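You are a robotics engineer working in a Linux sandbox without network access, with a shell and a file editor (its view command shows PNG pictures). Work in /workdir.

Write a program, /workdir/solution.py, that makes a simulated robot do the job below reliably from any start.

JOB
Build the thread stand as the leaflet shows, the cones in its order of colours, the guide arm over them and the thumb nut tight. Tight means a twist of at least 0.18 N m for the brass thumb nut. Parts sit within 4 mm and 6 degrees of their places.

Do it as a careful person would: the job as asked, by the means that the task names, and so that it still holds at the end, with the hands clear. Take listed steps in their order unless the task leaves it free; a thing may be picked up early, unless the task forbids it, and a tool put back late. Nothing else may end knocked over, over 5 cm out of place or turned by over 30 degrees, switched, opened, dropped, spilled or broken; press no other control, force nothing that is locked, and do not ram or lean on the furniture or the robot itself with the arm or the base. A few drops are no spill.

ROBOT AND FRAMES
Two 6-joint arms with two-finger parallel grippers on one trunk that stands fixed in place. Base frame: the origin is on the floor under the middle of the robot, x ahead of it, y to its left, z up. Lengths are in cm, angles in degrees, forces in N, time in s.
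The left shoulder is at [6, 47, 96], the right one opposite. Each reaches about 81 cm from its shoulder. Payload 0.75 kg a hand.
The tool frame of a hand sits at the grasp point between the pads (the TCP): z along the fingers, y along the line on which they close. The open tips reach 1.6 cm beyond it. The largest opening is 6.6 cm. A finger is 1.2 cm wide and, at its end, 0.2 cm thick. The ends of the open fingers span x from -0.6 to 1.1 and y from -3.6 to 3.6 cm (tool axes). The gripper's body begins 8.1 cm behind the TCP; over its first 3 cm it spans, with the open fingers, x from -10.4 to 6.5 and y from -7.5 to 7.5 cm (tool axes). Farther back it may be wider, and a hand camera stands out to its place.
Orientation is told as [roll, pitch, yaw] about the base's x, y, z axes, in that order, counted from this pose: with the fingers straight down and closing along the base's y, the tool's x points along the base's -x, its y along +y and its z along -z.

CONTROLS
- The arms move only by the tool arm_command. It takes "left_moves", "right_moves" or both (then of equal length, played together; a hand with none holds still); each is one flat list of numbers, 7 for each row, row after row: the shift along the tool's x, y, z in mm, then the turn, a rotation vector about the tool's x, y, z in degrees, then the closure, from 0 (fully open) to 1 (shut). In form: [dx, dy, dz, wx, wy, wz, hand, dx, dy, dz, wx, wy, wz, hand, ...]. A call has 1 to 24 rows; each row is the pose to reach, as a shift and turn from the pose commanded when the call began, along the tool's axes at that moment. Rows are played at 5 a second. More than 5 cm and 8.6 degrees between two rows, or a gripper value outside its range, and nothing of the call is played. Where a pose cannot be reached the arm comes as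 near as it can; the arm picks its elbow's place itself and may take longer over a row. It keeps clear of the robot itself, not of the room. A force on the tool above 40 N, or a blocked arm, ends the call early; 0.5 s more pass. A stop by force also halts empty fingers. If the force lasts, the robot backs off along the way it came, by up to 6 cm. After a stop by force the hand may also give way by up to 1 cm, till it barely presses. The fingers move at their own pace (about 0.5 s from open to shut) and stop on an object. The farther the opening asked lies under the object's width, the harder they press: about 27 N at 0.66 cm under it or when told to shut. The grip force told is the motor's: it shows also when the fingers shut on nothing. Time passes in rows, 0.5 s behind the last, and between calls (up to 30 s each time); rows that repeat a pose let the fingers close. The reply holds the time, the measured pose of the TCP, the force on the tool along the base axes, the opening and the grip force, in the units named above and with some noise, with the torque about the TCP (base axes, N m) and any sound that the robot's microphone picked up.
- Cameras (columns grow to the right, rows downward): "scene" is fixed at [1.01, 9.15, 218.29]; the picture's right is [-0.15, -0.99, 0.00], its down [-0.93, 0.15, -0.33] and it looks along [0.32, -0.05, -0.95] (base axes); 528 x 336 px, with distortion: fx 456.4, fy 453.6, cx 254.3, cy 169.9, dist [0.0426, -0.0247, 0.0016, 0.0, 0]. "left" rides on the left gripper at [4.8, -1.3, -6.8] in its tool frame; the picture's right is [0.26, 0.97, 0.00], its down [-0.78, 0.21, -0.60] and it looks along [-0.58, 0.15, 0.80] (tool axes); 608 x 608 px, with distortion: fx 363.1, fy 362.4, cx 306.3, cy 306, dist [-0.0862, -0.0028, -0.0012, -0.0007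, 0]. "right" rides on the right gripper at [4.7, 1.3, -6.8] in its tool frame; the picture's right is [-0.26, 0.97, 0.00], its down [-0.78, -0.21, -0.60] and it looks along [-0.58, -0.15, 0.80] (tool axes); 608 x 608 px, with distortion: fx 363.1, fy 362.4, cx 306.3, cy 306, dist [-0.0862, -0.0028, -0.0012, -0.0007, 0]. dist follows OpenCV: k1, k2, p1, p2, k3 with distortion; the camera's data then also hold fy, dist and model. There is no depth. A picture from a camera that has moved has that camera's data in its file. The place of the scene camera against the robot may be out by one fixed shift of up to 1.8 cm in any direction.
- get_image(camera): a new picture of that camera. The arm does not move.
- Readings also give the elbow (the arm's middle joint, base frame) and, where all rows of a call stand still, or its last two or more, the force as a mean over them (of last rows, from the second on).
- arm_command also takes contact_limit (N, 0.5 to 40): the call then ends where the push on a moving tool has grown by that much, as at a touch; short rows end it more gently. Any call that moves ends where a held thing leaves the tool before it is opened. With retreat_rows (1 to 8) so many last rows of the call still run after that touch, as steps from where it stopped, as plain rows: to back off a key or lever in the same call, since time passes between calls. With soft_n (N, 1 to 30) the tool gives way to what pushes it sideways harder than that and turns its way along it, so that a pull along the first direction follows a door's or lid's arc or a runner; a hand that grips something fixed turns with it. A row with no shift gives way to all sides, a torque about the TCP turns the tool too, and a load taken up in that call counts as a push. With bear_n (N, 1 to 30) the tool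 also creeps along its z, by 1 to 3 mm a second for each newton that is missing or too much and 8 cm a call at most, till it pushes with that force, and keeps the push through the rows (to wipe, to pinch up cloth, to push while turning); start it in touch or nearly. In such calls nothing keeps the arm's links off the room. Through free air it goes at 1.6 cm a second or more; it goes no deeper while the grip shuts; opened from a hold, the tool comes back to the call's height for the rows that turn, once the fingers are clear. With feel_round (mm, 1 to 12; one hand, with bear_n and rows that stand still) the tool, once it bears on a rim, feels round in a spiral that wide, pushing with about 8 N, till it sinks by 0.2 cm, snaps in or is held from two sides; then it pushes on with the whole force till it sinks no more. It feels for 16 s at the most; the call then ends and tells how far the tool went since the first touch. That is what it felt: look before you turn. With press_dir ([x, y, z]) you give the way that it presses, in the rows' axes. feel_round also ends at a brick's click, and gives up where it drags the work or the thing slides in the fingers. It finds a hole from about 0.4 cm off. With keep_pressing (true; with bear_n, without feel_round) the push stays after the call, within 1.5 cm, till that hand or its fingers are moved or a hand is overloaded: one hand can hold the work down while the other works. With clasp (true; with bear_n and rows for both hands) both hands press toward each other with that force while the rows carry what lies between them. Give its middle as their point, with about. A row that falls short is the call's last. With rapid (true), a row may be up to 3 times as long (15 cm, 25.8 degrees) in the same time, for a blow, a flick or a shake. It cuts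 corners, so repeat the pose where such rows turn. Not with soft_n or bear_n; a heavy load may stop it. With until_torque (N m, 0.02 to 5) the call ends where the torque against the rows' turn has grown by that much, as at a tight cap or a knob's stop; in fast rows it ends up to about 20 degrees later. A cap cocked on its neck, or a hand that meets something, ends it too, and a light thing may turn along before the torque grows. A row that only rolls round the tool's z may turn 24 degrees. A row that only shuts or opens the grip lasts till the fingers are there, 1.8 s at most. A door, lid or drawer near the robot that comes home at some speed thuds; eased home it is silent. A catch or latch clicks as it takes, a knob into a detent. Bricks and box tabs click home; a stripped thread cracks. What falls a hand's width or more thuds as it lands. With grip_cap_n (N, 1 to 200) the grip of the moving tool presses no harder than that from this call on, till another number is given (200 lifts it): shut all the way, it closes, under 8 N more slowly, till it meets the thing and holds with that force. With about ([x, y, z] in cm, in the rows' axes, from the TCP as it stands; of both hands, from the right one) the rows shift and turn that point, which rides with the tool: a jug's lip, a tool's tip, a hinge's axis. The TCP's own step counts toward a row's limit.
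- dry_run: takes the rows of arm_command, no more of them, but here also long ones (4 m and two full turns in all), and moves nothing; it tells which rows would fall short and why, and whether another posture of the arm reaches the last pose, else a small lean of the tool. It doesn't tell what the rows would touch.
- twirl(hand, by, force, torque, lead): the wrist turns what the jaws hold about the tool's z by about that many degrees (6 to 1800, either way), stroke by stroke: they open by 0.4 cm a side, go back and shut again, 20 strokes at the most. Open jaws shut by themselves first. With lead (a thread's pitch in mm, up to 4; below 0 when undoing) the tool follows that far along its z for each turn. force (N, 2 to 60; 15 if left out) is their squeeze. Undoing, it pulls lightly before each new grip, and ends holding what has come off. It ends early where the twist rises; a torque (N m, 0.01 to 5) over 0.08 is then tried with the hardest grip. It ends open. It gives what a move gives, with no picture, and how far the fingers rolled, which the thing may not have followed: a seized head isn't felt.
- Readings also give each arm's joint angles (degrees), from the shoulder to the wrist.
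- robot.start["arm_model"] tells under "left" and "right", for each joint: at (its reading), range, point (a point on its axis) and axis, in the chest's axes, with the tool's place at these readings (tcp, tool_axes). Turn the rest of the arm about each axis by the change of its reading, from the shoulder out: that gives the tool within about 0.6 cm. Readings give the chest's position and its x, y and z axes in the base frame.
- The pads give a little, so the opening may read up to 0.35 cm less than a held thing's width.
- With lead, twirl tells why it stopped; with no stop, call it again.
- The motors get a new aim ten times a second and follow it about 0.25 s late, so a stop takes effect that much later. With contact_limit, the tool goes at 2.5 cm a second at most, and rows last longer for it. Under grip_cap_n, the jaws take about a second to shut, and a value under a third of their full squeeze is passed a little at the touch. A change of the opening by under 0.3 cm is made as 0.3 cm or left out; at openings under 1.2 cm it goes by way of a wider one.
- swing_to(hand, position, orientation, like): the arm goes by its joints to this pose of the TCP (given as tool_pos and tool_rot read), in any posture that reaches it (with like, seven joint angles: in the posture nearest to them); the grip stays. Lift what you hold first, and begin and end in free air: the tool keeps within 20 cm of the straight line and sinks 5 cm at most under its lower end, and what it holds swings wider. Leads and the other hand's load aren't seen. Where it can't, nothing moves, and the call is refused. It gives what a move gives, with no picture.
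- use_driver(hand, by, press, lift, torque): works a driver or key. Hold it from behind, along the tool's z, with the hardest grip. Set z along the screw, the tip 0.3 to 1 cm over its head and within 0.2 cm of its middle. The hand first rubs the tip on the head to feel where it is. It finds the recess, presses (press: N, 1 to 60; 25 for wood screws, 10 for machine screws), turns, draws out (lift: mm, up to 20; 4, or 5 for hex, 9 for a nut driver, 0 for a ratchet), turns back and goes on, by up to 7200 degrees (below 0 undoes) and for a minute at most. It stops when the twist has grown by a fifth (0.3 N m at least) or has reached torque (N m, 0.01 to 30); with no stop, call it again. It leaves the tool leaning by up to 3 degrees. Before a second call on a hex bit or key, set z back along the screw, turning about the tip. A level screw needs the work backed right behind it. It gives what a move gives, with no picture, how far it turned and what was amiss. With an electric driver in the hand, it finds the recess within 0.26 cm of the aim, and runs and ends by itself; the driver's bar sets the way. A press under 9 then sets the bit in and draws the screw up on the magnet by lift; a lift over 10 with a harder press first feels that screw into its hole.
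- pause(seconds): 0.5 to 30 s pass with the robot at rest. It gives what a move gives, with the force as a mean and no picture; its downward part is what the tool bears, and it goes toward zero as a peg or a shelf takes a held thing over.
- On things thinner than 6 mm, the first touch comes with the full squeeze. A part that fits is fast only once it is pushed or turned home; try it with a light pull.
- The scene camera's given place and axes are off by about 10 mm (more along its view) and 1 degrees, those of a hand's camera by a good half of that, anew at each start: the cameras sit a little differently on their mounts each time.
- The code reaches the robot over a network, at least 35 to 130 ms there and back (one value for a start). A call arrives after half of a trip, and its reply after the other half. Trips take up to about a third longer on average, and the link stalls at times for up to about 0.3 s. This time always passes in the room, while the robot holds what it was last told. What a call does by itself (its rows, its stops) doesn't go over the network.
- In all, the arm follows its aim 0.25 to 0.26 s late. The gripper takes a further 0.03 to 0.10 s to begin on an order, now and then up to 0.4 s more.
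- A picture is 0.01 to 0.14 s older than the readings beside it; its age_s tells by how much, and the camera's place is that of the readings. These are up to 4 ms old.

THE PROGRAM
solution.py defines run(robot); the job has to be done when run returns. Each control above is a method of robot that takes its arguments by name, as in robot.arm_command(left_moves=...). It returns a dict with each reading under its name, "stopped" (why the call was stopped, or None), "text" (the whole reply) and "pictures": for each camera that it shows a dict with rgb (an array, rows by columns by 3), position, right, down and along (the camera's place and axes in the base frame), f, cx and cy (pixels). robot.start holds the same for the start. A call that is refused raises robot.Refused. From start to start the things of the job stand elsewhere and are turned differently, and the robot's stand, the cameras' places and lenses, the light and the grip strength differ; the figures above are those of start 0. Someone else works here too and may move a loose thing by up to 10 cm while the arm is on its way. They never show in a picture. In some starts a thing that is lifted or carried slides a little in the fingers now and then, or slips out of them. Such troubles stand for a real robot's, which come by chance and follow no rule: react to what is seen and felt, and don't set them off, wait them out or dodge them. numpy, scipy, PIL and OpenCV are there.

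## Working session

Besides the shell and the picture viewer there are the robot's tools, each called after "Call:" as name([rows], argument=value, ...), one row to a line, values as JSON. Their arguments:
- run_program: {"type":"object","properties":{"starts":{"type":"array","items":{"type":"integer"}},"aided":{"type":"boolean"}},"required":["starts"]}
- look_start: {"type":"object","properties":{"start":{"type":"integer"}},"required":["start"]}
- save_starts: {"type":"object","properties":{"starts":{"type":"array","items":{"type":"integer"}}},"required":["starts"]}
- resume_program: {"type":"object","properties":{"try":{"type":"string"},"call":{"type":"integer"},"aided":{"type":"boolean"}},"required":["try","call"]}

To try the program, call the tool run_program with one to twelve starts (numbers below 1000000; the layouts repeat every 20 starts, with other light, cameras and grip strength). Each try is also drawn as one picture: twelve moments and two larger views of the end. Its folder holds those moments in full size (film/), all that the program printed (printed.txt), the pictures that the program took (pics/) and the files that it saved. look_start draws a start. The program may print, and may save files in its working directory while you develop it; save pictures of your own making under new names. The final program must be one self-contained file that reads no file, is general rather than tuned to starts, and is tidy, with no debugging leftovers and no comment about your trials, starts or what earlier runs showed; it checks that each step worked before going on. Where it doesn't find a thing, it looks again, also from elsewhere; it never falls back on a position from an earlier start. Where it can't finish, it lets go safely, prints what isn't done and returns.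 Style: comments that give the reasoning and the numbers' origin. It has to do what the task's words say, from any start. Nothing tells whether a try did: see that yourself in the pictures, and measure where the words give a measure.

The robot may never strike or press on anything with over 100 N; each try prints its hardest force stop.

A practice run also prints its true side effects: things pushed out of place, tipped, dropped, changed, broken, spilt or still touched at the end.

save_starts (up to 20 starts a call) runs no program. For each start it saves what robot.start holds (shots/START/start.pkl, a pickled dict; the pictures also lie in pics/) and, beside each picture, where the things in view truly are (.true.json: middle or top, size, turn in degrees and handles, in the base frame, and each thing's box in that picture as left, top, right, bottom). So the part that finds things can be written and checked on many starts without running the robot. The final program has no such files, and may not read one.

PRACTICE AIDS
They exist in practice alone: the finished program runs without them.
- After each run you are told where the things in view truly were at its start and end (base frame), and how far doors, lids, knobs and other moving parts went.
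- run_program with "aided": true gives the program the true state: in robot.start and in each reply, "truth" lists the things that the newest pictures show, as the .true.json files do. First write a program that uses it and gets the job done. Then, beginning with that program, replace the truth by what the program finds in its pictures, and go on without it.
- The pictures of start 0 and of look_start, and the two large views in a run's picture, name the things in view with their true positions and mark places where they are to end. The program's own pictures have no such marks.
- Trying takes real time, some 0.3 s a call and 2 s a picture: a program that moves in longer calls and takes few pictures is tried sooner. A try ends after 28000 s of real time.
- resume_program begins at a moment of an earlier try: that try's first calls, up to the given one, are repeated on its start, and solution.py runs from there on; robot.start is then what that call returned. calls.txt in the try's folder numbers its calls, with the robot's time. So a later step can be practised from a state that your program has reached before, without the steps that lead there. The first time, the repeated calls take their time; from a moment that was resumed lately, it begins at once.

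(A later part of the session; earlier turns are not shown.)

View /workdir/v/a.png

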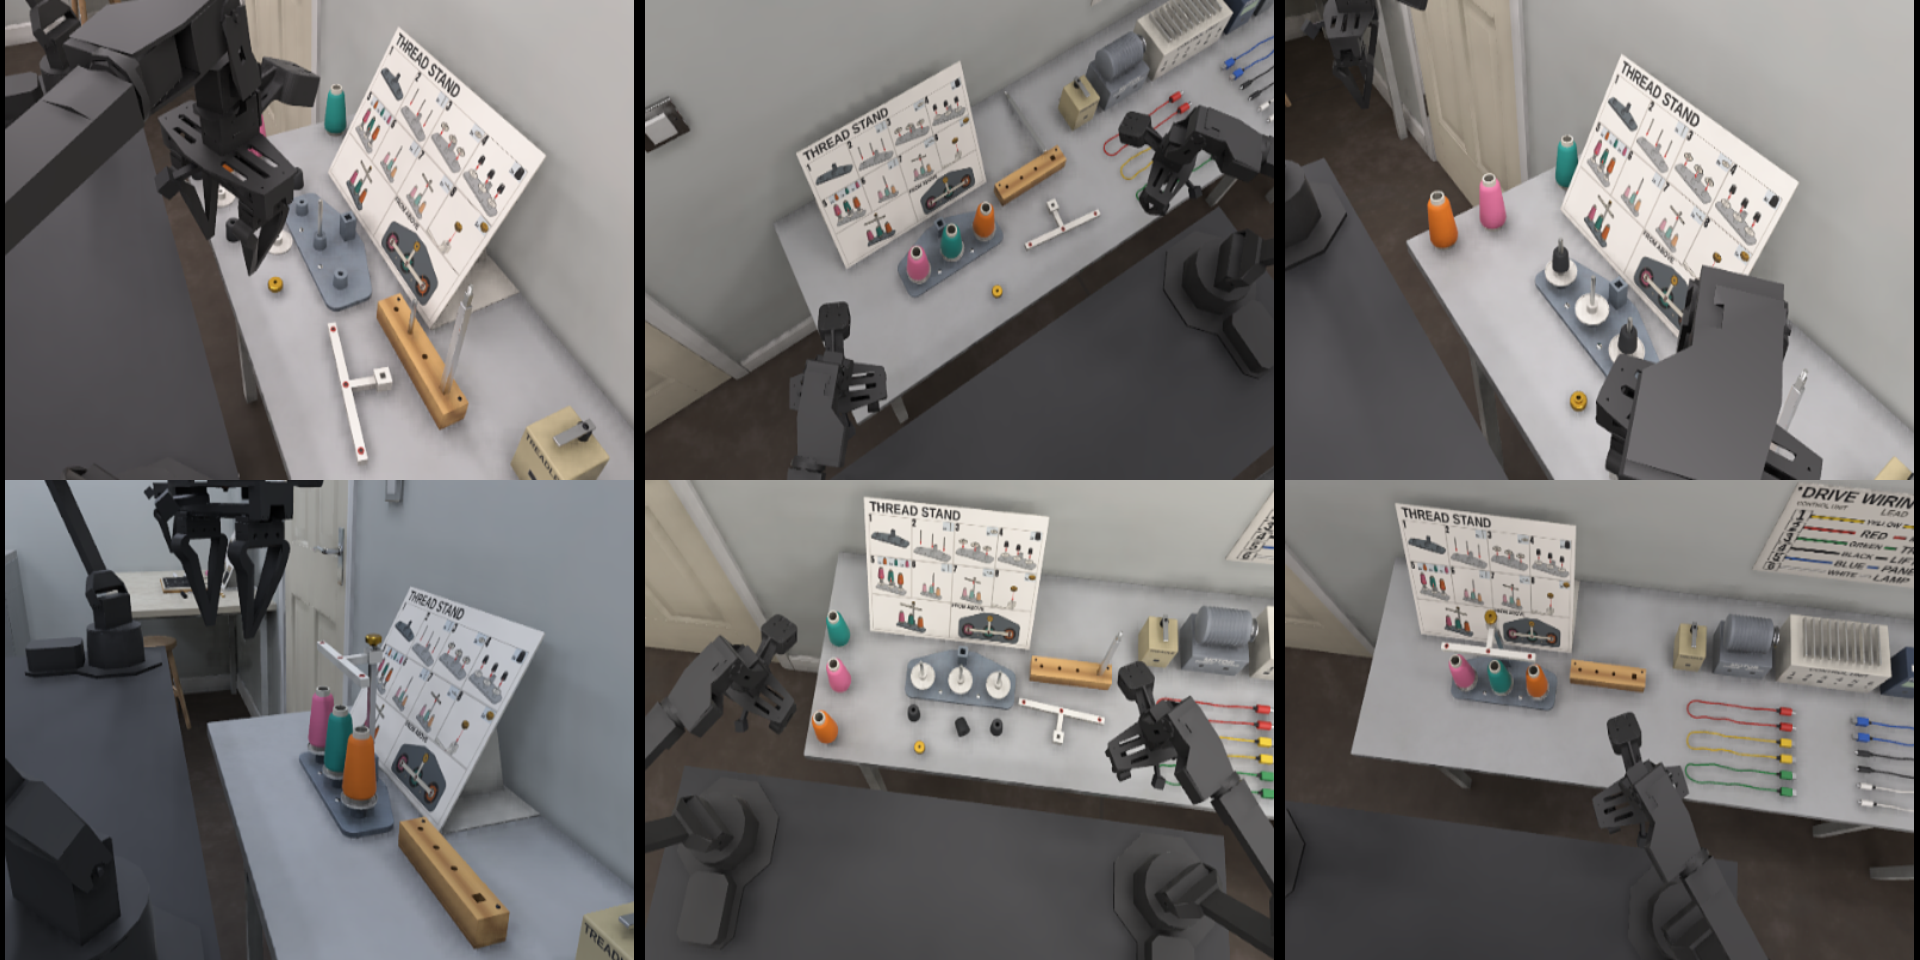

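```bash
cd /workdir; wc -l src/*.py; cat src/a_geometry.py src/b_shapes.py
```

```text
   214 src/a_geometry.py
   216 src/b_shapes.py
   217 src/c_vision.py
   187 src/d_belief.py
   337 src/e_scene.py
   200 src/f_arm.py
   158 src/g_room.py
   134 src/h_plan.py
   328 src/i_job.py
   150 src/j_nut.py
   426 src/k_build.py
  2567 total
"""Builds the thread stand as its leaflet shows.

The arms are soft and their readings are degrees off, while the parts fit within a millimetre. So the two hand
cameras fit outline models of the parts to their pictures, and one Kalman filter learns from these fits both
where the things are and how the arms err. One hand carries a part while the other one's camera watches it meet
its seat from the side. Each step is checked in a picture; after any trouble the hands are emptied, the bench is
seen afresh and the step begins again.

The file runs from the bottom layer up: geometry, shapes, pictures, belief, scene, arm, clearance, planning,
skills, the thumb nut, and the job.
"""
import itertools
import math

import cv2
import numpy as np
from scipy.spatial.transform import Rotation

# ---------------------------------------------------------------------------------------------
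# Geometry. Lengths are in cm. A pose is a 4 x 4 matrix; a twist is [shift, turn in radians].
# ---------------------------------------------------------------------------------------------

UP = np.array([0.0, 0.0, 1.0])
FINGERS_DOWN = np.diag([-1.0, 1.0, -1.0])
DEG = math.pi / 180


def unit(v):
    v = np.asarray(v, float)
    return v / np.linalg.norm(v, axis=-1, keepdims=True)


def rot(vector):
    return cv2.Rodrigues(np.asarray(vector, float))[0]


def rotvec(R):
    return Rotation.from_matrix(R).as_rotvec()


def rz(degrees):
    return rot(UP * degrees * DEG)


def pose(R=None, p=(0, 0, 0)):
    T = np.eye(4)
    if R is not None:
        T[:3, :3] = R
    T[:3, 3] = p
    return T


def inv(T):
    return pose(T[:3, :3].T, -T[:3, :3].T @ T[:3, 3])


def apply(T, points):
    return np.asarray(points, float) @ T[:3, :3].T + T[:3, 3]


def nudged(T, twist):
    return pose(rot(twist[3:]) @ T[:3, :3], T[:3, 3] + twist[:3])


def twist_between(A, B):
    return np.r_[B[:3, 3] - A[:3, 3], rotvec(B[:3, :3] @ A[:3, :3].T)]


def raised(T, height):
    return pose(T[:3, :3], T[:3, 3] + UP * height)


def apart(A, B):
    """The level distance between two poses."""
    return np.linalg.norm(A[:2, 3] - B[:2, 3])


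def carried(twists, lever):
    """The same twists (one a column), told about a point `lever` farther on."""
    return np.vstack([twists[:3] + np.cross(twists[3:].T, lever).T, twists[3:]])


def both_ways(R):
    return np.kron(np.eye(2), R)


def angle(a, b):
    return math.degrees(math.acos(np.clip(unit(a) @ unit(b), -1, 1)))


def bearing(v):
    return math.degrees(math.atan2(v[1], v[0]))


def wrapped(degrees, period=360):
    return (degrees + period / 2) % period - period / 2


def spread(shift, turn):
    """Covariance of a twist from its standard deviations in cm and degrees."""
    return np.diag(np.r_[np.broadcast_to(shift, 3), np.broadcast_to(turn, 3) * DEG] ** 2)


def grip_axes(heading, tilt):
    """Tool axes with level jaws, the fingers `tilt` degrees from straight down toward `heading`.

    The hand camera is then under the fingers, where it sees a held part's foot and the seat below."""
    return rz(heading) @ rot([0, -tilt * DEG, 0]) @ FINGERS_DOWN


def to_rpy(R):
    return Rotation.from_matrix(R @ FINGERS_DOWN).as_euler("xyz", degrees=True)


def from_rpy(rpy):
    return Rotation.from_euler("xyz", rpy, degrees=True).as_matrix() @ FINGERS_DOWN


class Kinematics:
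    """An arm as robot.start describes it: yaw, shoulder, elbow and a wrist of three crossing axes."""
    JOINTS = [0, 1, 3, 4, 5, 6]  # the third of the seven readings has no range

    def __init__(self, start, side):
        model = start["arm_model"][side]
        chest = pose(np.array(start["chest axes"], float).T, start["chest position"])
        self.points = apply(chest, np.array(model["point"])[self.JOINTS])
        self.axes = unit(np.array(model["axis"])[self.JOINTS] @ chest[:3, :3].T)
        self.range = np.array(model["range"], float)[self.JOINTS]
        u, _, vt = np.linalg.svd(np.array(model["tool_axes"]).T)
        self.tool = chest @ pose(u @ vt, model["tcp"])
        self.tool, self.points, self.axes = self.chain(-np.array(model["at"], float)[self.JOINTS])
        self.shoulder = self.points[1]
        upper, fore = self.points[2] - self.points[1], self.points[4] - self.points[2]
        self.upper, self.fore = np.linalg.norm(upper), np.linalg.norm(fore)
        self.upper_lean = math.atan2(upper[0], upper[2])
        self.hand = np.linalg.norm(self.tool[:3, 3] - self.points[4])
        self.signs = np.sign(self.axes[[0, 3, 5], 2])

    def chain(self, q):
        """The tool's pose, and a point on each joint's axis with that axis."""
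        R, p, points, axes = np.eye(3), np.zeros(3), np.empty((6, 3)), np.empty((6, 3))
        for j in range(6):
            points[j], axes[j] = R @ self.points[j] + p, R @ self.axes[j]
            R = R @ rot(self.axes[j] * q[j] * DEG)
            p = points[j] - R @ self.points[j]
        return pose(R, p) @ self.tool, points, axes

    def forward(self, q):
        return self.chain(q)[0]

    def jacobian(self, q):
        """The tool's twist for one degree of each joint."""
        T, points, axes = self.chain(q)
        return np.vstack([np.cross(axes, T[:3, 3] - points).T, axes.T]) * DEG

    def inverse(self, T):
        """Joint angles with the elbow up and the forearm rolled by 90 degrees at most, or None."""
        w = T[:3, 3] - self.hand * T[:3, 2] - self.shoulder
        d = np.linalg.norm(w)
        if not 5 < d < self.upper + self.fore - 0.02:
            return None
        yaw, lean = math.atan2(w[1], w[0]), math.atan2(math.hypot(w[0], w[1]), w[2])
        shoulder = lean - math.acos((self.upper ** 2 + d * d - self.fore ** 2) / (2 * self.upper * d)) - self.upper_lean
        fore = lean + math.acos((self.fore ** 2 + d * d - self.upper ** 2) / (2 * self.fore * d))
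        M = (rot(UP * yaw) @ rot([0, fore, 0])).T @ T[:3, :3] @ self.tool[:3, :3].T
        s = math.copysign(1, M[0, 2])
        wrist = (math.atan2(s * M[1, 2], s * M[0, 2]), s * math.acos(np.clip(M[2, 2], -1, 1)),
                 math.atan2(s * M[2, 1], -s * M[2, 0]))
        return np.degrees([yaw * self.signs[0], shoulder, fore - shoulder,
                           wrist[0] * self.signs[1], wrist[1], wrist[2] * self.signs[2]])

    @staticmethod
    def nearest(q, like):
        """Of the wrist's two postures for the same pose, the one nearer to `like`."""
        flipped = np.r_[q[:3], wrapped(q[3] + 180), -q[4], wrapped(q[5] + 180)]
        return min((q, flipped), key=lambda c: np.abs(c - like).sum())

    def refined(self, q, T):
        """Joint readings are rounded to 0.1 degrees (1 mm at full reach); the tool's pose is finer."""
        weights = np.r_[[1 / 0.01] * 3, [1 / (0.03 * DEG)] * 3]
        rows = np.vstack([self.jacobian(q) * weights[:, None], np.eye(6) / 0.05])
        misses = np.r_[twist_between(self.forward(q), T) * weights, np.zeros(6)]
        return q + np.linalg.lstsq(rows, misses, rcond=None)[0]

    def levers(self, q):
        """Gravity's lever (m) about each joint, summed over the elbow, the wrist and the hand."""
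        T, points, axes = self.chain(q)
        masses = np.array([points[2], points[4], points[4] + 8 * T[:3, 2]])
        arms = np.cross(masses[None] - points[:, None], -UP) @ axes[:, :, None]
        return (arms[..., 0] * (np.arange(6)[:, None] < [2, 3, 6])).sum(1) / 100


class Lens:
    def __init__(self, picture):
        self.f = np.array([picture["f"], picture.get("fy", picture["f"])], float)
        self.c = np.array([picture["cx"], picture["cy"]], float)
        self.dist = np.array(picture.get("dist", np.zeros(5)), float)

    def project(self, points):
        z = np.maximum(points[..., 2], 1e-3)
        x, y = np.clip(points[..., 0] / z, -9, 9), np.clip(points[..., 1] / z, -9, 9)
        k1, k2, p1, p2, k3 = self.dist
        r2 = np.minimum(x * x + y * y, 2.5)  # farther out the polynomial would fold points back into view
        gain = 1 + r2 * (k1 + r2 * (k2 + r2 * k3))
        u = x * gain + 2 * p1 * x * y + p2 * (r2 + 2 * x * x)
        v = y * gain + p1 * (r2 + 2 * y * y) + 2 * p2 * x * y
        return np.stack([u, v], -1) * self.f + self.c


def camera_pose(picture):
    u, _, vt = np.linalg.svd(np.array([picture["right"], picture["down"], picture["along"]], float).T)
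    return pose(u @ vt, picture["position"])


# ---------------------------------------------------------------------------------------------
# Shapes: the edges a thing shows from a viewpoint, and the volume by which it hides others
# ---------------------------------------------------------------------------------------------

CIRCLE = np.c_[np.cos(np.arange(32) * math.pi / 16), np.sin(np.arange(32) * math.pi / 16)]


def oblong(x0, x1, y0, y1):
    return np.array([[x1, y0], [x1, y1], [x0, y1], [x0, y0]], float)


SQUARE = oblong(-1, 1, -1, 1)


def ring(outline, z):
    return np.c_[outline, np.full(len(outline), float(z))]


def rounded(corners, radius, inset=0.0):
    """A convex polygon (anticlockwise) with rounded corners, drawn in by `inset`."""
    corners, out = np.asarray(corners, float), []
    for before, corner, after in zip(np.roll(corners, 1, 0), corners, np.roll(corners, -1, 0)):
        n1, n2 = (unit([d[1], -d[0]]) for d in (corner - before, after - corner))
        centre = corner - radius * (n1 + n2) / (1 + n1 @ n2)
        out += [centre + (radius - inset) * unit(n1 + s * (n2 - n1)) for s in np.linspace(0, 1, 6)]
    return np.array(out)


class Shape:
    """Edge samples with their two faces' normals, and convex pieces for the hiding test."""

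    def __init__(self, spacing=0.31, rough=0.02):
        """`spacing` is in cm between samples (3 to 14 pixels in the hand cameras); `rough` is how far an edge
        may show from where it is modelled, through rounded corners, gloss or a soft outline."""
        self.spacing, self.rough, self.pieces = spacing, rough, []
        self.points, self.steps, self.left, self.right = (np.zeros((0, 3)) for _ in range(4))
        self.crease, self.sunk = np.zeros(0, bool), np.zeros(0)

    def loft(self, rings, creases=(), upright_creases=False, skip=()):
        """Join rings that run outward along the bottom, up the outside, inward and down the bore."""
        rings = np.array(rings, float)
        turned = np.roll(rings, -1, 1)
        normals = np.cross(turned[:-1] - rings[1:], turned[1:] - rings[:-1])
        normals /= np.linalg.norm(normals, axis=2, keepdims=True) + 1e-12
        level = np.broadcast_to(UP, (1,) + rings.shape[1:])
        normals = np.concatenate([-level, normals, level])
        heights = rings[:, :, 2].mean(1)
        for k in range(len(rings)):
            if k not in skip:
                # An edge inside a bore's mouth is in view if the spot straight above it is.
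                sunk = heights[:k + 1].max() - heights[k]
                self.add_edges(rings[k], turned[k], normals[k], normals[k + 1], k in creases, sunk)
            if k and heights[k] > heights[k - 1] + 1e-3:
                self.add_edges(rings[k - 1], rings[k], np.roll(normals[k], 1, 0), normals[k], upright_creases, 0.0)
                planes, corners = np.vstack([normals[k], UP, -UP]), np.vstack(rings[k - 1:k + 1])
                self.pieces.append((planes, (corners @ planes.T).max(0), corners))
        self.centre = (self.points.min(0) + self.points.max(0)) / 2
        self.radius = np.linalg.norm(self.points - self.centre, axis=1).max()
        return self

    def lathe(self, profile, at=(0, 0), outline=CIRCLE, **marks):
        return self.loft([ring(outline * r + at, z) for r, z in profile], **marks)

    def block(self, x0, x1, y0, y1, z0, z1, **marks):
        return self.loft([ring(oblong(x0, x1, y0, y1), z) for z in (z0, z1)], **marks)

    def add_edges(self, a, b, left, right, crease, sunk):
        count = np.ceil(np.linalg.norm(b - a, axis=1) / self.spacing).astype(int)
        i = np.repeat(np.arange(len(a)), count)
        steps = (b - a)[i] / count[i, None]
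        number = np.arange(len(i)) - np.repeat(np.cumsum(count) - count, count) + 0.5
        self.points = np.vstack([self.points, a[i] + number[:, None] * steps])
        self.steps = np.vstack([self.steps, steps])
        self.left, self.right = np.vstack([self.left, left[i]]), np.vstack([self.right, right[i]])
        self.crease, self.sunk = np.r_[self.crease, np.full(len(i), crease)], np.r_[self.sunk, np.full(len(i), sunk)]

    def showing(self, eye):
        """The samples that face an eye given in the shape's frame, and which of them are outline."""
        ray = eye - self.points
        left, right = (ray * self.left).sum(1) > 0, (ray * self.right).sum(1) > 0
        index = np.flatnonzero((left != right) | (self.crease & left))
        return index, (left != right)[index]

    def hides(self, eye, points, margin):
        """Which points lie behind the shape, grown by `margin` (all in the shape's frame)."""
        hidden, rays = np.zeros(len(points), bool), points - eye
        nearest = np.clip(rays @ (self.centre - eye) / (rays * rays).sum(1), 0, 1)[:, None] * rays + eye
        near = np.flatnonzero(np.linalg.norm(nearest - self.centre, axis=1) < self.radius + 0.2 + abs(margin))
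        for planes, offsets, _ in self.pieces if len(near) else ():
            gap = offsets + margin - planes @ eye
            if margin < 0:
                gap[-2:] -= 0.9 * margin  # pieces that are stacked must not part
            rate = rays[near] @ planes.T
            t = gap / np.where(np.abs(rate) < 1e-9, 1e-9, rate)
            hidden[near] |= np.where(rate < 0, t, 0).max(1) < np.where(rate >= 0, t, 1).min(1)
        return hidden


def cylinder(radius, z0, z1, x=0.0, y=0.0):
    """A solid is the pose of its middle and its half sizes: x, y and z, and a radius that rounds it off."""
    return pose(None, [x, y, (z0 + z1) / 2]), [0, 0, (z1 - z0) / 2, radius]


def cuboid(x0, x1, y0, y1, z0, z1, frame=np.eye(4)):
    middle = [(x0 + x1) / 2, (y0 + y1) / 2, (z0 + z1) / 2]
    return frame @ pose(None, middle), [(x1 - x0) / 2, (y1 - y0) / 2, (z1 - z0) / 2, 0]


class Kind:
    """A sort of thing: its edges, its colour class, and the solids that the hands keep clear of.

    `symmetry` is the turn about its upright axis after which it looks the same (0: any turn)."""

    def __init__(self, name, paint, symmetry, shape, solids):
        self.name, self.paint, self.symmetry, self.shape, self.solids = name, paint, symmetry, shape, solids
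        self.height = shape.points[:, 2].max()


# The kit's sizes, measured by fitting these outlines to close pictures of the parts. Each origin is in
# the middle of the underside, except where told.
PITCH, SOCKET_X, PLATE_TOP, BOSS_TOP, SOCKET_TOP = 9.5, 6.0, 1.0, 3.2, 5.2  # the base's holes end on its plate
RACK_FLOOR, RACK_TOP, RACK_SPINDLES, RACK_MAST = 0.6, 3.6, (7.5, 3.0, -1.5), -7.0
SPINDLE_TOP, MAST_SHOULDER, TENON_TOP, STUD_TOP, HUB_TOP = 9.5, 19.0, 20.75, 21.95, 1.8
DISH_FLOOR, DISH_TOP = 0.25, 1.6
NUT_COLLAR, THREAD = 0.5, 0.1  # the collar slips over the stud before the thread (M6) takes hold
LEAFLET_FACE = pose(rot([0, 30.2 * DEG, 0]), [0, 0, 0.5])  # x into the sheet, z up along it
LEAFLET_WIDTH, LEAFLET_LENGTH = 42.0, 30.0


def base_kind():
    """Origin under the middle boss, x toward the socket."""
    corners = [(-3.88, 13.92), (-3.88, -13.92), (4.47, -13.92), (8.27, -2.86), (8.27, 2.86), (4.47, 13.92)]
    plate = [ring(rounded(corners, 1.9, inset), z) for inset, z in ((0, 0), (0, 0.8), (0.06, 0.94), (0.2, 1))]
    shape = Shape(0.4).loft(plate)
    solids = [cuboid(-3.9, 5.5, -13.9, 13.9, 0, 1), cuboid(5.5, 8.3, -9, 9, 0, 1),
              cuboid(4.8, 7.2, -1.2, 1.2, 1, SOCKET_TOP)]
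    for y in (-PITCH, 0, PITCH):
        shape.lathe([(1.4, 1), (1.2, BOSS_TOP), (0.54, BOSS_TOP), (0.43, 3.1), (0.43, 2.2)], (0, y),
                    creases=(0, 1, 3), skip=(4,))
        solids.append(cylinder(1.35, 1, BOSS_TOP, 0, y))
    shape.lathe([(1.2, 1), (1.2, SOCKET_TOP), (0.7, SOCKET_TOP), (0.63, 5.1), (0.63, 4.2)], (SOCKET_X, 0), SQUARE,
                creases=(0, 1, 3), upright_creases=True, skip=(4,))
    return Kind("base", "slate", 360, shape, solids)


def guide_kind():
    """Origin under the hub's hole, x pointing away from the cross bar."""
    stem, bar = (-5.3, -1.2, -0.6, 0.6, 0, 1.2), (-6.7, -5.3, -10.7, 10.7, 0, 1.2)
    shape = Shape().lathe([(1.2, 0), (1.2, HUB_TOP), (0.48, HUB_TOP), (0.43, 1.7), (0.43, 0.8)], outline=SQUARE,
                          creases=(1, 3), upright_creases=True, skip=(4,))
    shape.block(*stem, creases=(1,)).block(*bar, creases=(1,), upright_creases=True)
    for y in (-PITCH, 0, PITCH):
        shape.lathe([(0.49, 1.2), (0.49, 1.25)], (-SOCKET_X, y), CIRCLE[::2], creases=(1,), skip=(0,))
    solids = [cuboid(-1.2, 1.2, -1.2, 1.2, 0, HUB_TOP), cuboid(*stem), cuboid(*bar)]
    return Kind("guide arm", "white", 360, shape, solids)


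def leaflet_kind():
    """Origin at the middle of the lower edge; the sheet leans back along x."""
    edge = oblong(-0.03, 0.03, -LEAFLET_WIDTH / 2, LEAFLET_WIDTH / 2)
    shape = Shape(0.8).loft([ring(edge, 0.5), ring(edge, 0.5) + LEAFLET_FACE[:3, 2] * LEAFLET_LENGTH])
    return Kind("leaflet", "white", 360, shape, [cuboid(-0.2, 0.6, -21.2, 21.2, 0, LEAFLET_LENGTH, LEAFLET_FACE),
                                                 cuboid(0, 19.3, -21, 21, 0, 0.5)])


BASE, GUIDE, LEAFLET = base_kind(), guide_kind(), leaflet_kind()
CROSS_BAR = Kind("cross bar", GUIDE.paint, 360, GUIDE.shape, GUIDE.solids[2:])
RACK = Kind("rack", "vivid", 180,
            Shape(0.4).block(-2.2, 2.2, -10, 10, 0, RACK_TOP, creases=(0, 1), upright_creases=True),
            [cuboid(-2.2, 2.2, -10, 10, 0, RACK_TOP)])
# The rods' feet are left out: polished steel mirrors what it is near, and a hole's rim is easily taken for them.
SPINDLE = Kind("spindle", None, 0,
               Shape(0.2, 0.03).lathe([(0.4, 0), (0.4, 9.4), (0.3, SPINDLE_TOP)], creases=(2,), skip=(0,)),
               [cylinder(0.4, 0, SPINDLE_TOP)])
MAST = Kind("mast", None, 90,
            Shape(0.25, 0.04).lathe([(0.6, 0), (0.6, MAST_SHOULDER), (0.39, MAST_SHOULDER), (0.39, TENON_TOP)],
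                                    outline=SQUARE, creases=(1, 3), upright_creases=True, skip=(0,))
                             .lathe([(0.29, TENON_TOP), (0.29, STUD_TOP)], skip=(0,)),
            [cuboid(-0.6, 0.6, -0.6, 0.6, 0, MAST_SHOULDER), cylinder(0.45, MAST_SHOULDER, STUD_TOP)])
DISH = Kind("dish", "white", 0,
            Shape().lathe([(3, 0.14), (3, 0.45), (2.85, 0.45), (2.85, 0.25), (1, 0.25), (1, 1.6), (0.42, 1.6),
                           (0.42, 0.6)], creases=(1, 5, 6), skip=(2, 3, 4, 7)),
            [cylinder(3, 0, 0.35), cylinder(1, 0, 1.6)])
SLEEVE = Kind("sleeve", "black", 0,
              Shape(0.25).lathe([(1.54, 0), (1.64, 0.15), (1.37, 2.96), (1.22, 3.18), (0.44, 3.18), (0.44, 2.2)],
                                creases=(4,), skip=(5,)),
              [cylinder(1.6, 0, 3.2)])
CONE = Kind("cone", "vivid", 0,
            Shape(rough=0.04).lathe([(2.05, 0), (2.05, 0.67), (2.58, 0.91), (2.8, 1.46), (2.04, 8.45), (1.75, 8.97),
                                     (1.34, 9.07), (1.29, 10), (0.99, 10), (0.99, 9)], creases=(1, 6, 7, 8), skip=(9,)),
            [cylinder(2.8, 0, 4), cylinder(2.5, 4, 6.5), cylinder(2.25, 6.5, 9), cylinder(1.3, 9, 10)])
NUT = Kind("thumb nut", "vivid", 0,
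           Shape().lathe([(0.7, 0), (0.7, 0.45), (1.22, 0.45), (1.37, 0.58), (1.37, 1.18), (1.22, 1.42), (0.31, 1.42),
                          (0.31, 0.4)], creases=(6,), skip=(7,)),
           [cylinder(1.4, 0, 1.42)])


def finger_shape(side):
    """A finger in the tool's frame, y counted from its pad: a wedge that bulges behind its middle."""
    rings = [[(1.9, 0.6, -8.1), (1.9, 2.8, -8.1), (-1.9, 2.8, -8.1), (-1.9, 0.3, -8.1)],
             [(2.7, 0.65, -5.5), (2.5, 2.9, -5.5), (-2.7, 2.9, -5.5), (-2.7, 0.6, -5.5)],
             [(2.1, 0.6, -4), (1.97, 2.61, -4), (-2.17, 2.61, -4), (-2.17, 0.55, -4)],
             [(0.83, 0, 1.66), (0.83, 0.17, 1.66), (-0.16, 0.17, 1.63), (-0.16, 0, 1.63)]]
    rings = (np.array(rings) * [1, side, 1])[:, ::side]
    return Shape().loft(rings[2:], skip=(0,)), Shape().loft(rings)


FINGER_TIPS, FINGERS = zip(finger_shape(1), finger_shape(-1))
# The rest of the hand as blocks in the tool's frame: rail, hand camera, the block opposite it, and wrist.
HAND_BLOCKS = [(-2.8, 2.8, -7.5, 7.5, -11, -8.1), (4, 6.6, -2.9, 2.9, -9.2, -6.4), (-10.5, -3, -2.7, 2.7, -14.6, -9.4),
               (-3.2, 3.2, -3.2, 3.2, -23, -11)]
HAND = Shape(2.0)
for hand_block in HAND_BLOCKS:
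    HAND.block(*hand_block)
```

```bash
cd /workdir; cat src/h_plan.py src/g_room.py
```

```text
# ---------------------------------------------------------------------------------------------
# Planning: which arm takes a part, by what grip, with what tilt and heading
# ---------------------------------------------------------------------------------------------

PAD = np.array([0.33, 0.0, 1.0])  # middle of the pads' ends in the tool's frame, 0.65 cm behind the tips
SLACK = 1.5  # how much wider than a part the fingers open round it


class Grip:
    """The pads' place on a part, its width there, and the hand's heading against the part (None: any)."""

    def __init__(self, point, width, facing=None, cost=0.0):
        self.point, self.width, self.facing, self.cost = np.array(point, float), width, facing, cost

    def fits(self, width):
        return self.width - 0.55 < width < self.width + 0.3  # the pads give by up to 0.35 cm

    def tool(self, place, heading, tilt):
        R = grip_axes(heading, tilt)
        return pose(R, apply(place, self.point) - R @ PAD)


# The finger tips stay 0.3 cm above whatever lies under them. Tall parts are taken near the top, from
# where they hang straight; the guide arm as near to its hub and to its weight's middle as reach allows.
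GRIPS = {
    SPINDLE: [Grip((0, 0, 8.2), 0.8)],
    DISH: [Grip((0, 0, 1.35), 2.0)],
    SLEEVE: [Grip((0, 0, 2.1), 2.95)],
    CONE: [Grip((0, 0, 7.4), 4.4)],
    NUT: [Grip((0, 0, 1.1), 2.74)],
    MAST: [Grip((0, 0, 17.6), 1.2, 0), Grip((0, 0, 20.1), 0.78, 0, 0.5)]
    + [Grip((0, 0, 21.7), 0.58, f, 2.0) for f in (30, 45, 60)],
    GUIDE: [Grip((-3.3, 0, 1.05), 1.2, f) for f in (0, 180)] + [Grip((0, 0, 1.2), 2.4, f, 0.3) for f in (0, 180)]
    + [Grip((-SOCKET_X, y, 1.05), 1.4, f, 0.5 + 0.15 * abs(y)) for y in (-5, -2.2, 2.2, 5) for f in (90, -90)],
}
TILTS = (0, 10, 20, 28, 36, 43, 50, 56, 64, 72)


class Seat:
    """Where a part is to go: `height` up the axis of a frame on its parent (of the room, without one).
    At each of the `entries`, the highest first, its foot has to find a hole or a peg."""

    def __init__(self, parent, frame, height, *entries):
        self.parent, self.frame, self.height, self.entries = parent, frame, height, entries
        self.entry = max(entries, default=height)

    def at(self, height):
        return (self.parent.world if self.parent else np.eye(4)) @ self.frame @ pose(None, UP * height)

    @property
    def place(self):
        return self.at(self.height)

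    def linked(self):
        return self.parent.frame(self.frame @ pose(None, UP * self.height))


class Stance:
    """A way to come straight down on a place with a grip."""

    def __init__(self, arm, grip, heading, tilt, joints, cost):
        self.arm, self.grip, self.heading, self.tilt, self.joints, self.cost = arm, grip, heading, tilt, joints, cost


def stance(arm, room, grip, place, heading, tilt, rise):
    """Judge one way to stand over a place, from the grip itself up to `rise`; None if it won't do."""
    tool, joints = grip.tool(place, heading, tilt), []
    for height in np.linspace(0, rise, math.ceil(rise / 3) + 1):
        joints.append(arm.joints_for(raised(tool, height), joints[-1] if joints else None))
        if not allowed(arm, joints[-1]):
            return None
    joints = np.array(joints)
    straight, stretch = np.abs(joints[:, 4]).min(), joints[:, 2].min()
    # With the wrist nearly straight, two of its joints would have to whirl to keep the tool's axes.
    if straight < 9 or np.abs(np.diff(joints, axis=0)).max() > 22:
        return None
    gap = np.inf
    for q in joints:
        gap = min(gap, room.gap(arm, q, grip.width + SLACK, tips_low=True))
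        if gap < 0.15:
            return None
    # Each term is about 1 where a stance begins to be a nuisance. An elbow under 28 degrees can't make fine steps.
    cost = (tilt / 45) ** 2 + 3 * max(1.3 - gap, 0) ** 2 + max(20 - straight, 0) / 12
    cost += max(45 - stretch, 0) ** 2 / 400 + max(28 - stretch, 0) / 2
    return Stance(arm, grip, heading, tilt, joints, cost + np.abs(joints[0, [3, 5]]).sum() / 250)


def best_stance(arm, room, kind, grip, place, tilt, rise):
    if grip.facing is None:
        headings = bearing(place[:3, 3] - arm.kin.shoulder) + np.arange(-100, 101, 12.5)
    else:
        headings = bearing(place[:3, 0]) + grip.facing + np.arange(0, 360, kind.symmetry)
    options = (stance(arm, room, grip, place, heading, tilt, rise) for heading in headings)
    return min(filter(None, options), key=lambda option: option.cost, default=None)


def stances(arms, room, kind, place, seat=None):
    """The best stance over a place for each arm, grip and tilt that has one."""
    found = {}
    for arm, grip, tilt in itertools.product(arms, GRIPS[kind], TILTS):
        found[arm, grip, tilt] = best_stance(arm, room, kind, grip, place, tilt, max(hover(kind, grip), clearing(seat)))
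    return {key: option for key, option in found.items() if option}


def best_carry(taking, giving):
    """The cheapest pair of stances that share arm, grip and tilt, so that the part stays upright."""
    pairs = [(taking[key].cost + giving[key].cost + key[1].cost, taking[key], giving[key])
             for key in taking if key in giving]
    return min(pairs, key=lambda pair: pair[0], default=(np.inf, None, None))


def hover(kind, grip):
    """How far above its grip the hand waits, with the finger tips 2.8 cm over the part."""
    return kind.height - grip.point[2] + 3.5


def clearing(seat):
    """How far a part has to rise to be 2 cm clear of its seat."""
    return 2 + (seat.entry - seat.height if seat else 0)


def sweep(arm, room, grip, place, tilt):
    """The headings, highest first, through which a tilted hand can swing round an upright axis."""
    middle = bearing(place[:3, 3] - arm.kin.shoulder)

    def within_reach(heading):
        joints = [arm.joints_for(raised(grip.tool(place, heading, tilt), height)) for height in (0, 1)]
        return all(allowed(arm, q) and q[2] > 28 and abs(q[4]) > 14 and room.gap(arm, q, grip.width + SLACK) > 1
                   for q in joints)

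    sides = [list(itertools.takewhile(within_reach, middle + way * np.arange(0, 70, 3.5))) for way in (1, -1)]
    return np.array(sides[0][:0:-1] + sides[1])


# ---------------------------------------------------------------------------------------------
# Clearance: the arm as balls (x, y, z, radius), everything else as upright rounded boxes
# ---------------------------------------------------------------------------------------------

def block_balls(x0, x1, y0, y1, z0, z1):
    low, high = np.array([x0, y0, z0]), np.array([x1, y1, z1])
    inset = (high - low).min() / 2
    rows = [np.linspace(a + inset, b - inset, math.ceil((b - a - 2 * inset) / inset - 1e-6) + 1)
            for a, b in zip(low, high)]
    return [(*centre, 1.2 * inset) for centre in itertools.product(*rows)]


def finger_balls():
    """Rows of balls across the finger, which tapers to an edge 1 cm wide and 0.17 cm thick."""
    balls, sides = [], ([-1.9, -2.7, -0.16], [1.9, 2.7, 0.83], [0.3, 0.4, 0], [2.8, 3.1, 0.17])
    for z in (1.5, 1.05, 0.5, -0.15, -0.9, -1.8, -2.8, -4.0, -5.3, -6.8):
        x0, x1, y0, y1 = (np.interp(z, [-8.1, -5.5, 1.65], side) for side in sides)
        r = (y1 - y0) / 2
        balls += [(x, y0 + r, z, r + 0.03) for x in np.linspace(x0 + 0.8 * r, x1 - 0.8 * r, 4)]
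    return np.array(balls)


FINGER_BALLS = finger_balls()
BODY_BALLS = np.array([ball for block in HAND_BLOCKS for ball in block_balls(*block)])
LINK_RADIUS = 4.2  # of the arm's links with their motors
FAR = 100.0  # the gap to what isn't there


def hand_balls(tool, width):
    """The balls of the fingers, then those of the hand's body."""
    finger = FINGER_BALLS + [0, width / 2, 0, 0]
    balls = np.vstack([finger, finger * [1, -1, 1, 1], BODY_BALLS])
    return np.c_[apply(tool, balls[:, :3]), balls[:, 3]]


def link_balls(arm, q):
    """The tool's pose, and the balls of the forearm and the upper arm's far half."""
    tool, points, _ = arm.kin.chain(q + arm.errors[arm.ZEROS])
    shoulder, elbow, wrist = apply(arm.mount(), points[[1, 2, 4]])
    centres = np.vstack([np.linspace(wrist, elbow, 7), np.linspace(elbow, shoulder, 7)[1:4]])
    return arm.mount() @ tool, np.c_[centres, np.full(len(centres), LINK_RADIUS)]


def outline_balls(kind, place):
    points = kind.shape.points[::max(len(kind.shape.points) // 150, 1)]
    return np.c_[apply(place, points), np.full(len(points), 0.2)]


def load_balls(arm, tool):
    return outline_balls(arm.load.kind, tool @ arm.load.place) if arm.load else np.zeros((0, 4))


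def arm_balls(arm, q, width):
    """A coarse stand-in for a whole arm with its load, for the other one to keep clear of."""
    tool, links = link_balls(arm, q)
    fingers, body = np.split(hand_balls(tool, width), [2 * len(FINGER_BALLS)])
    return np.vstack([fingers[3::4], body, links, load_balls(arm, tool)[::4]])


class Room:
    """What an arm has to keep clear of. Gaps are given less the margin that each sort of neighbour needs."""
    TRUNK = cuboid(-25, 12, -62, 62, -BENCH_HEIGHT, 14)  # the robot's own stand, below the shoulders

    def __init__(self, scene, but=(), balls=None, to_come=(), surroundings=True):
        placed = [(thing.kind, thing.place) for thing in scene.things if thing not in but and not thing.holder]
        solids = [(place @ frame, size) for kind, place in [*placed, *to_come] for frame, size in kind.solids]
        solids += scene.unknown_solids() * surroundings + [self.TRUNK]
        back = np.array([inv(frame) for frame, _ in solids])
        self.turn, self.shift = back[:, :3, :3].reshape(-1, 3), back[:, :3, 3]
        self.size, self.balls = np.array([size for _, size in solids], float), balls

    def distances(self, balls):
        """From each ball to the nearest solid."""
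        local = np.abs((balls[:, :3] @ self.turn.T).reshape(len(balls), -1, 3) + self.shift) - self.size[:, :3]
        x, y, z = local[..., 0], local[..., 1], local[..., 2]
        side = np.hypot(np.maximum(x, 0), np.maximum(y, 0)) + np.minimum(np.maximum(x, y), 0) - self.size[:, 3]
        to_solids = np.hypot(np.maximum(side, 0), np.maximum(z, 0)) + np.minimum(np.maximum(side, z), 0)
        return to_solids.min(1) - balls[:, 3]

    def gaps(self, arm, q, width, loaded=False, tips_low=False):
        """The least room left round the arm: toward the things, and toward the other arm."""
        tool, links = link_balls(arm, q)
        balls = np.vstack([hand_balls(tool, width), links] + [load_balls(arm, tool)] * loaded)
        floor = balls[:, 2] - balls[:, 3]
        body = slice(2 * len(FINGER_BALLS), 2 * len(FINGER_BALLS) + len(BODY_BALLS) + len(links))
        gaps = np.minimum(self.distances(balls), np.inf if tips_low else floor)
        # The body is known less well than the fingers, and swings wider for the same error.
        gaps[body] = np.minimum(gaps[body], floor[body]) - 0.4
        if self.balls is None:
            return np.array([gaps.min(), FAR])
        mine = np.vstack([balls[3:body.start:4], balls[body], balls[body.stop::4]])
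        between = np.linalg.norm(mine[:, None, :3] - self.balls[:, :3], axis=2) - mine[:, 3:] - self.balls[:, 3]
        return np.array([gaps.min(), between.min() - 3])  # 3 cm keep the robot's own guard from stepping in

    def gap(self, arm, q, width, **options):
        return self.gaps(arm, q, width, **options).min()


def allowed(arm, q):
    """Inside the joints' ranges with room for the bands, and not so stretched that the elbow loses its say."""
    return q is not None and q[2] > 17 and (q > arm.kin.range[:, 0] + 4).all() and (q < arm.kin.range[:, 1] - 4).all()


def route(arm, goal, room, rng):
    """Joint waypoints to `goal` with 2 cm to spare (less only near tight ends), or None."""
    start = arm.q

    def gaps(q):
        return room.gaps(arm, q, arm.width, loaded=True)

    def corners(q):
        tool = arm.true_pose(q)
        return np.vstack([tool[:3, 3], load_balls(arm, tool)[::10, :3]])

    ends = [(corners(q), gaps(q)) for q in (start, goal)]
    if ends[1][1].min() < -0.3:
        return None

    def clear(a, b):
        first = arm.command if a is start else a + arm.band(a, np.sign(a - start))
        last, way = arm.swing_command(b, a)
        steps = math.ceil(np.abs((b - a) * [1, 1, 0.8, 0.3, 0.35, 0.3]).max() / 1.5) + 1
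        for s in sorted(np.arange(1, steps) / steps, key=lambda s: abs(s - 0.5)):
            # Friction holds a joint until its command has crossed the band.
            q = first + s * (last - first) - (last - b)
            q = np.where((q - a) * way > 0, q, a)
            needed = [tight - 0.25 * np.abs(tight) + 0.25 * np.linalg.norm(corners(q) - end, axis=1).max() - 0.05
                      for end, tight in ends]
            if (gaps(q) < np.minimum(np.minimum(*needed), 2.0)).any():
                return False
        return True

    def lifted(q, height, back=0.0):
        """The same hand higher up and drawn back toward the shoulder, the farther where the reach asks for it."""
        T = arm.true_pose(q)
        outward = unit((T[:3, 3] - arm.kin.shoulder) * [1, 1, 0])
        for more in (0, 4, 8, 14):
            via = arm.joints_for(pose(T[:3, :3], T[:3, 3] + UP * height - (back + more) * outward), q)
            if allowed(arm, via):
                return via
        return q

    options = [[]] + [[lifted((start + goal) / 2, h)] for h in (5, 10, 16)]
    for a, b in sorted(itertools.product((0, 4, 9, 16, 24), repeat=2), key=sum)[1:]:
        options.append([lifted(q, h) for q, h in ((start, a), (goal, b)) if h])
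    options += [[lifted(start, h, back)] for h in (0, 5) for back in (6, 14)]
    for _ in range(80):
        middle = (start + goal) / 2 + rng.normal([0, -15, 5, 0, 0, 0], [18, 12, 18, 10, 15, 10])
        if allowed(arm, middle):
            leaving, arriving = (lifted(q, rng.uniform(1, 14), max(rng.uniform(-10, 12), 0)) for q in (start, goal))
            options.append([leaving, middle, arriving])
    for vias in options:
        path = [start] + vias + [goal]
        if all(gaps(via).min() > 0.5 for via in vias) and all(clear(a, b) for a, b in zip(path, path[1:])):
            return path[1:]
    return None
```

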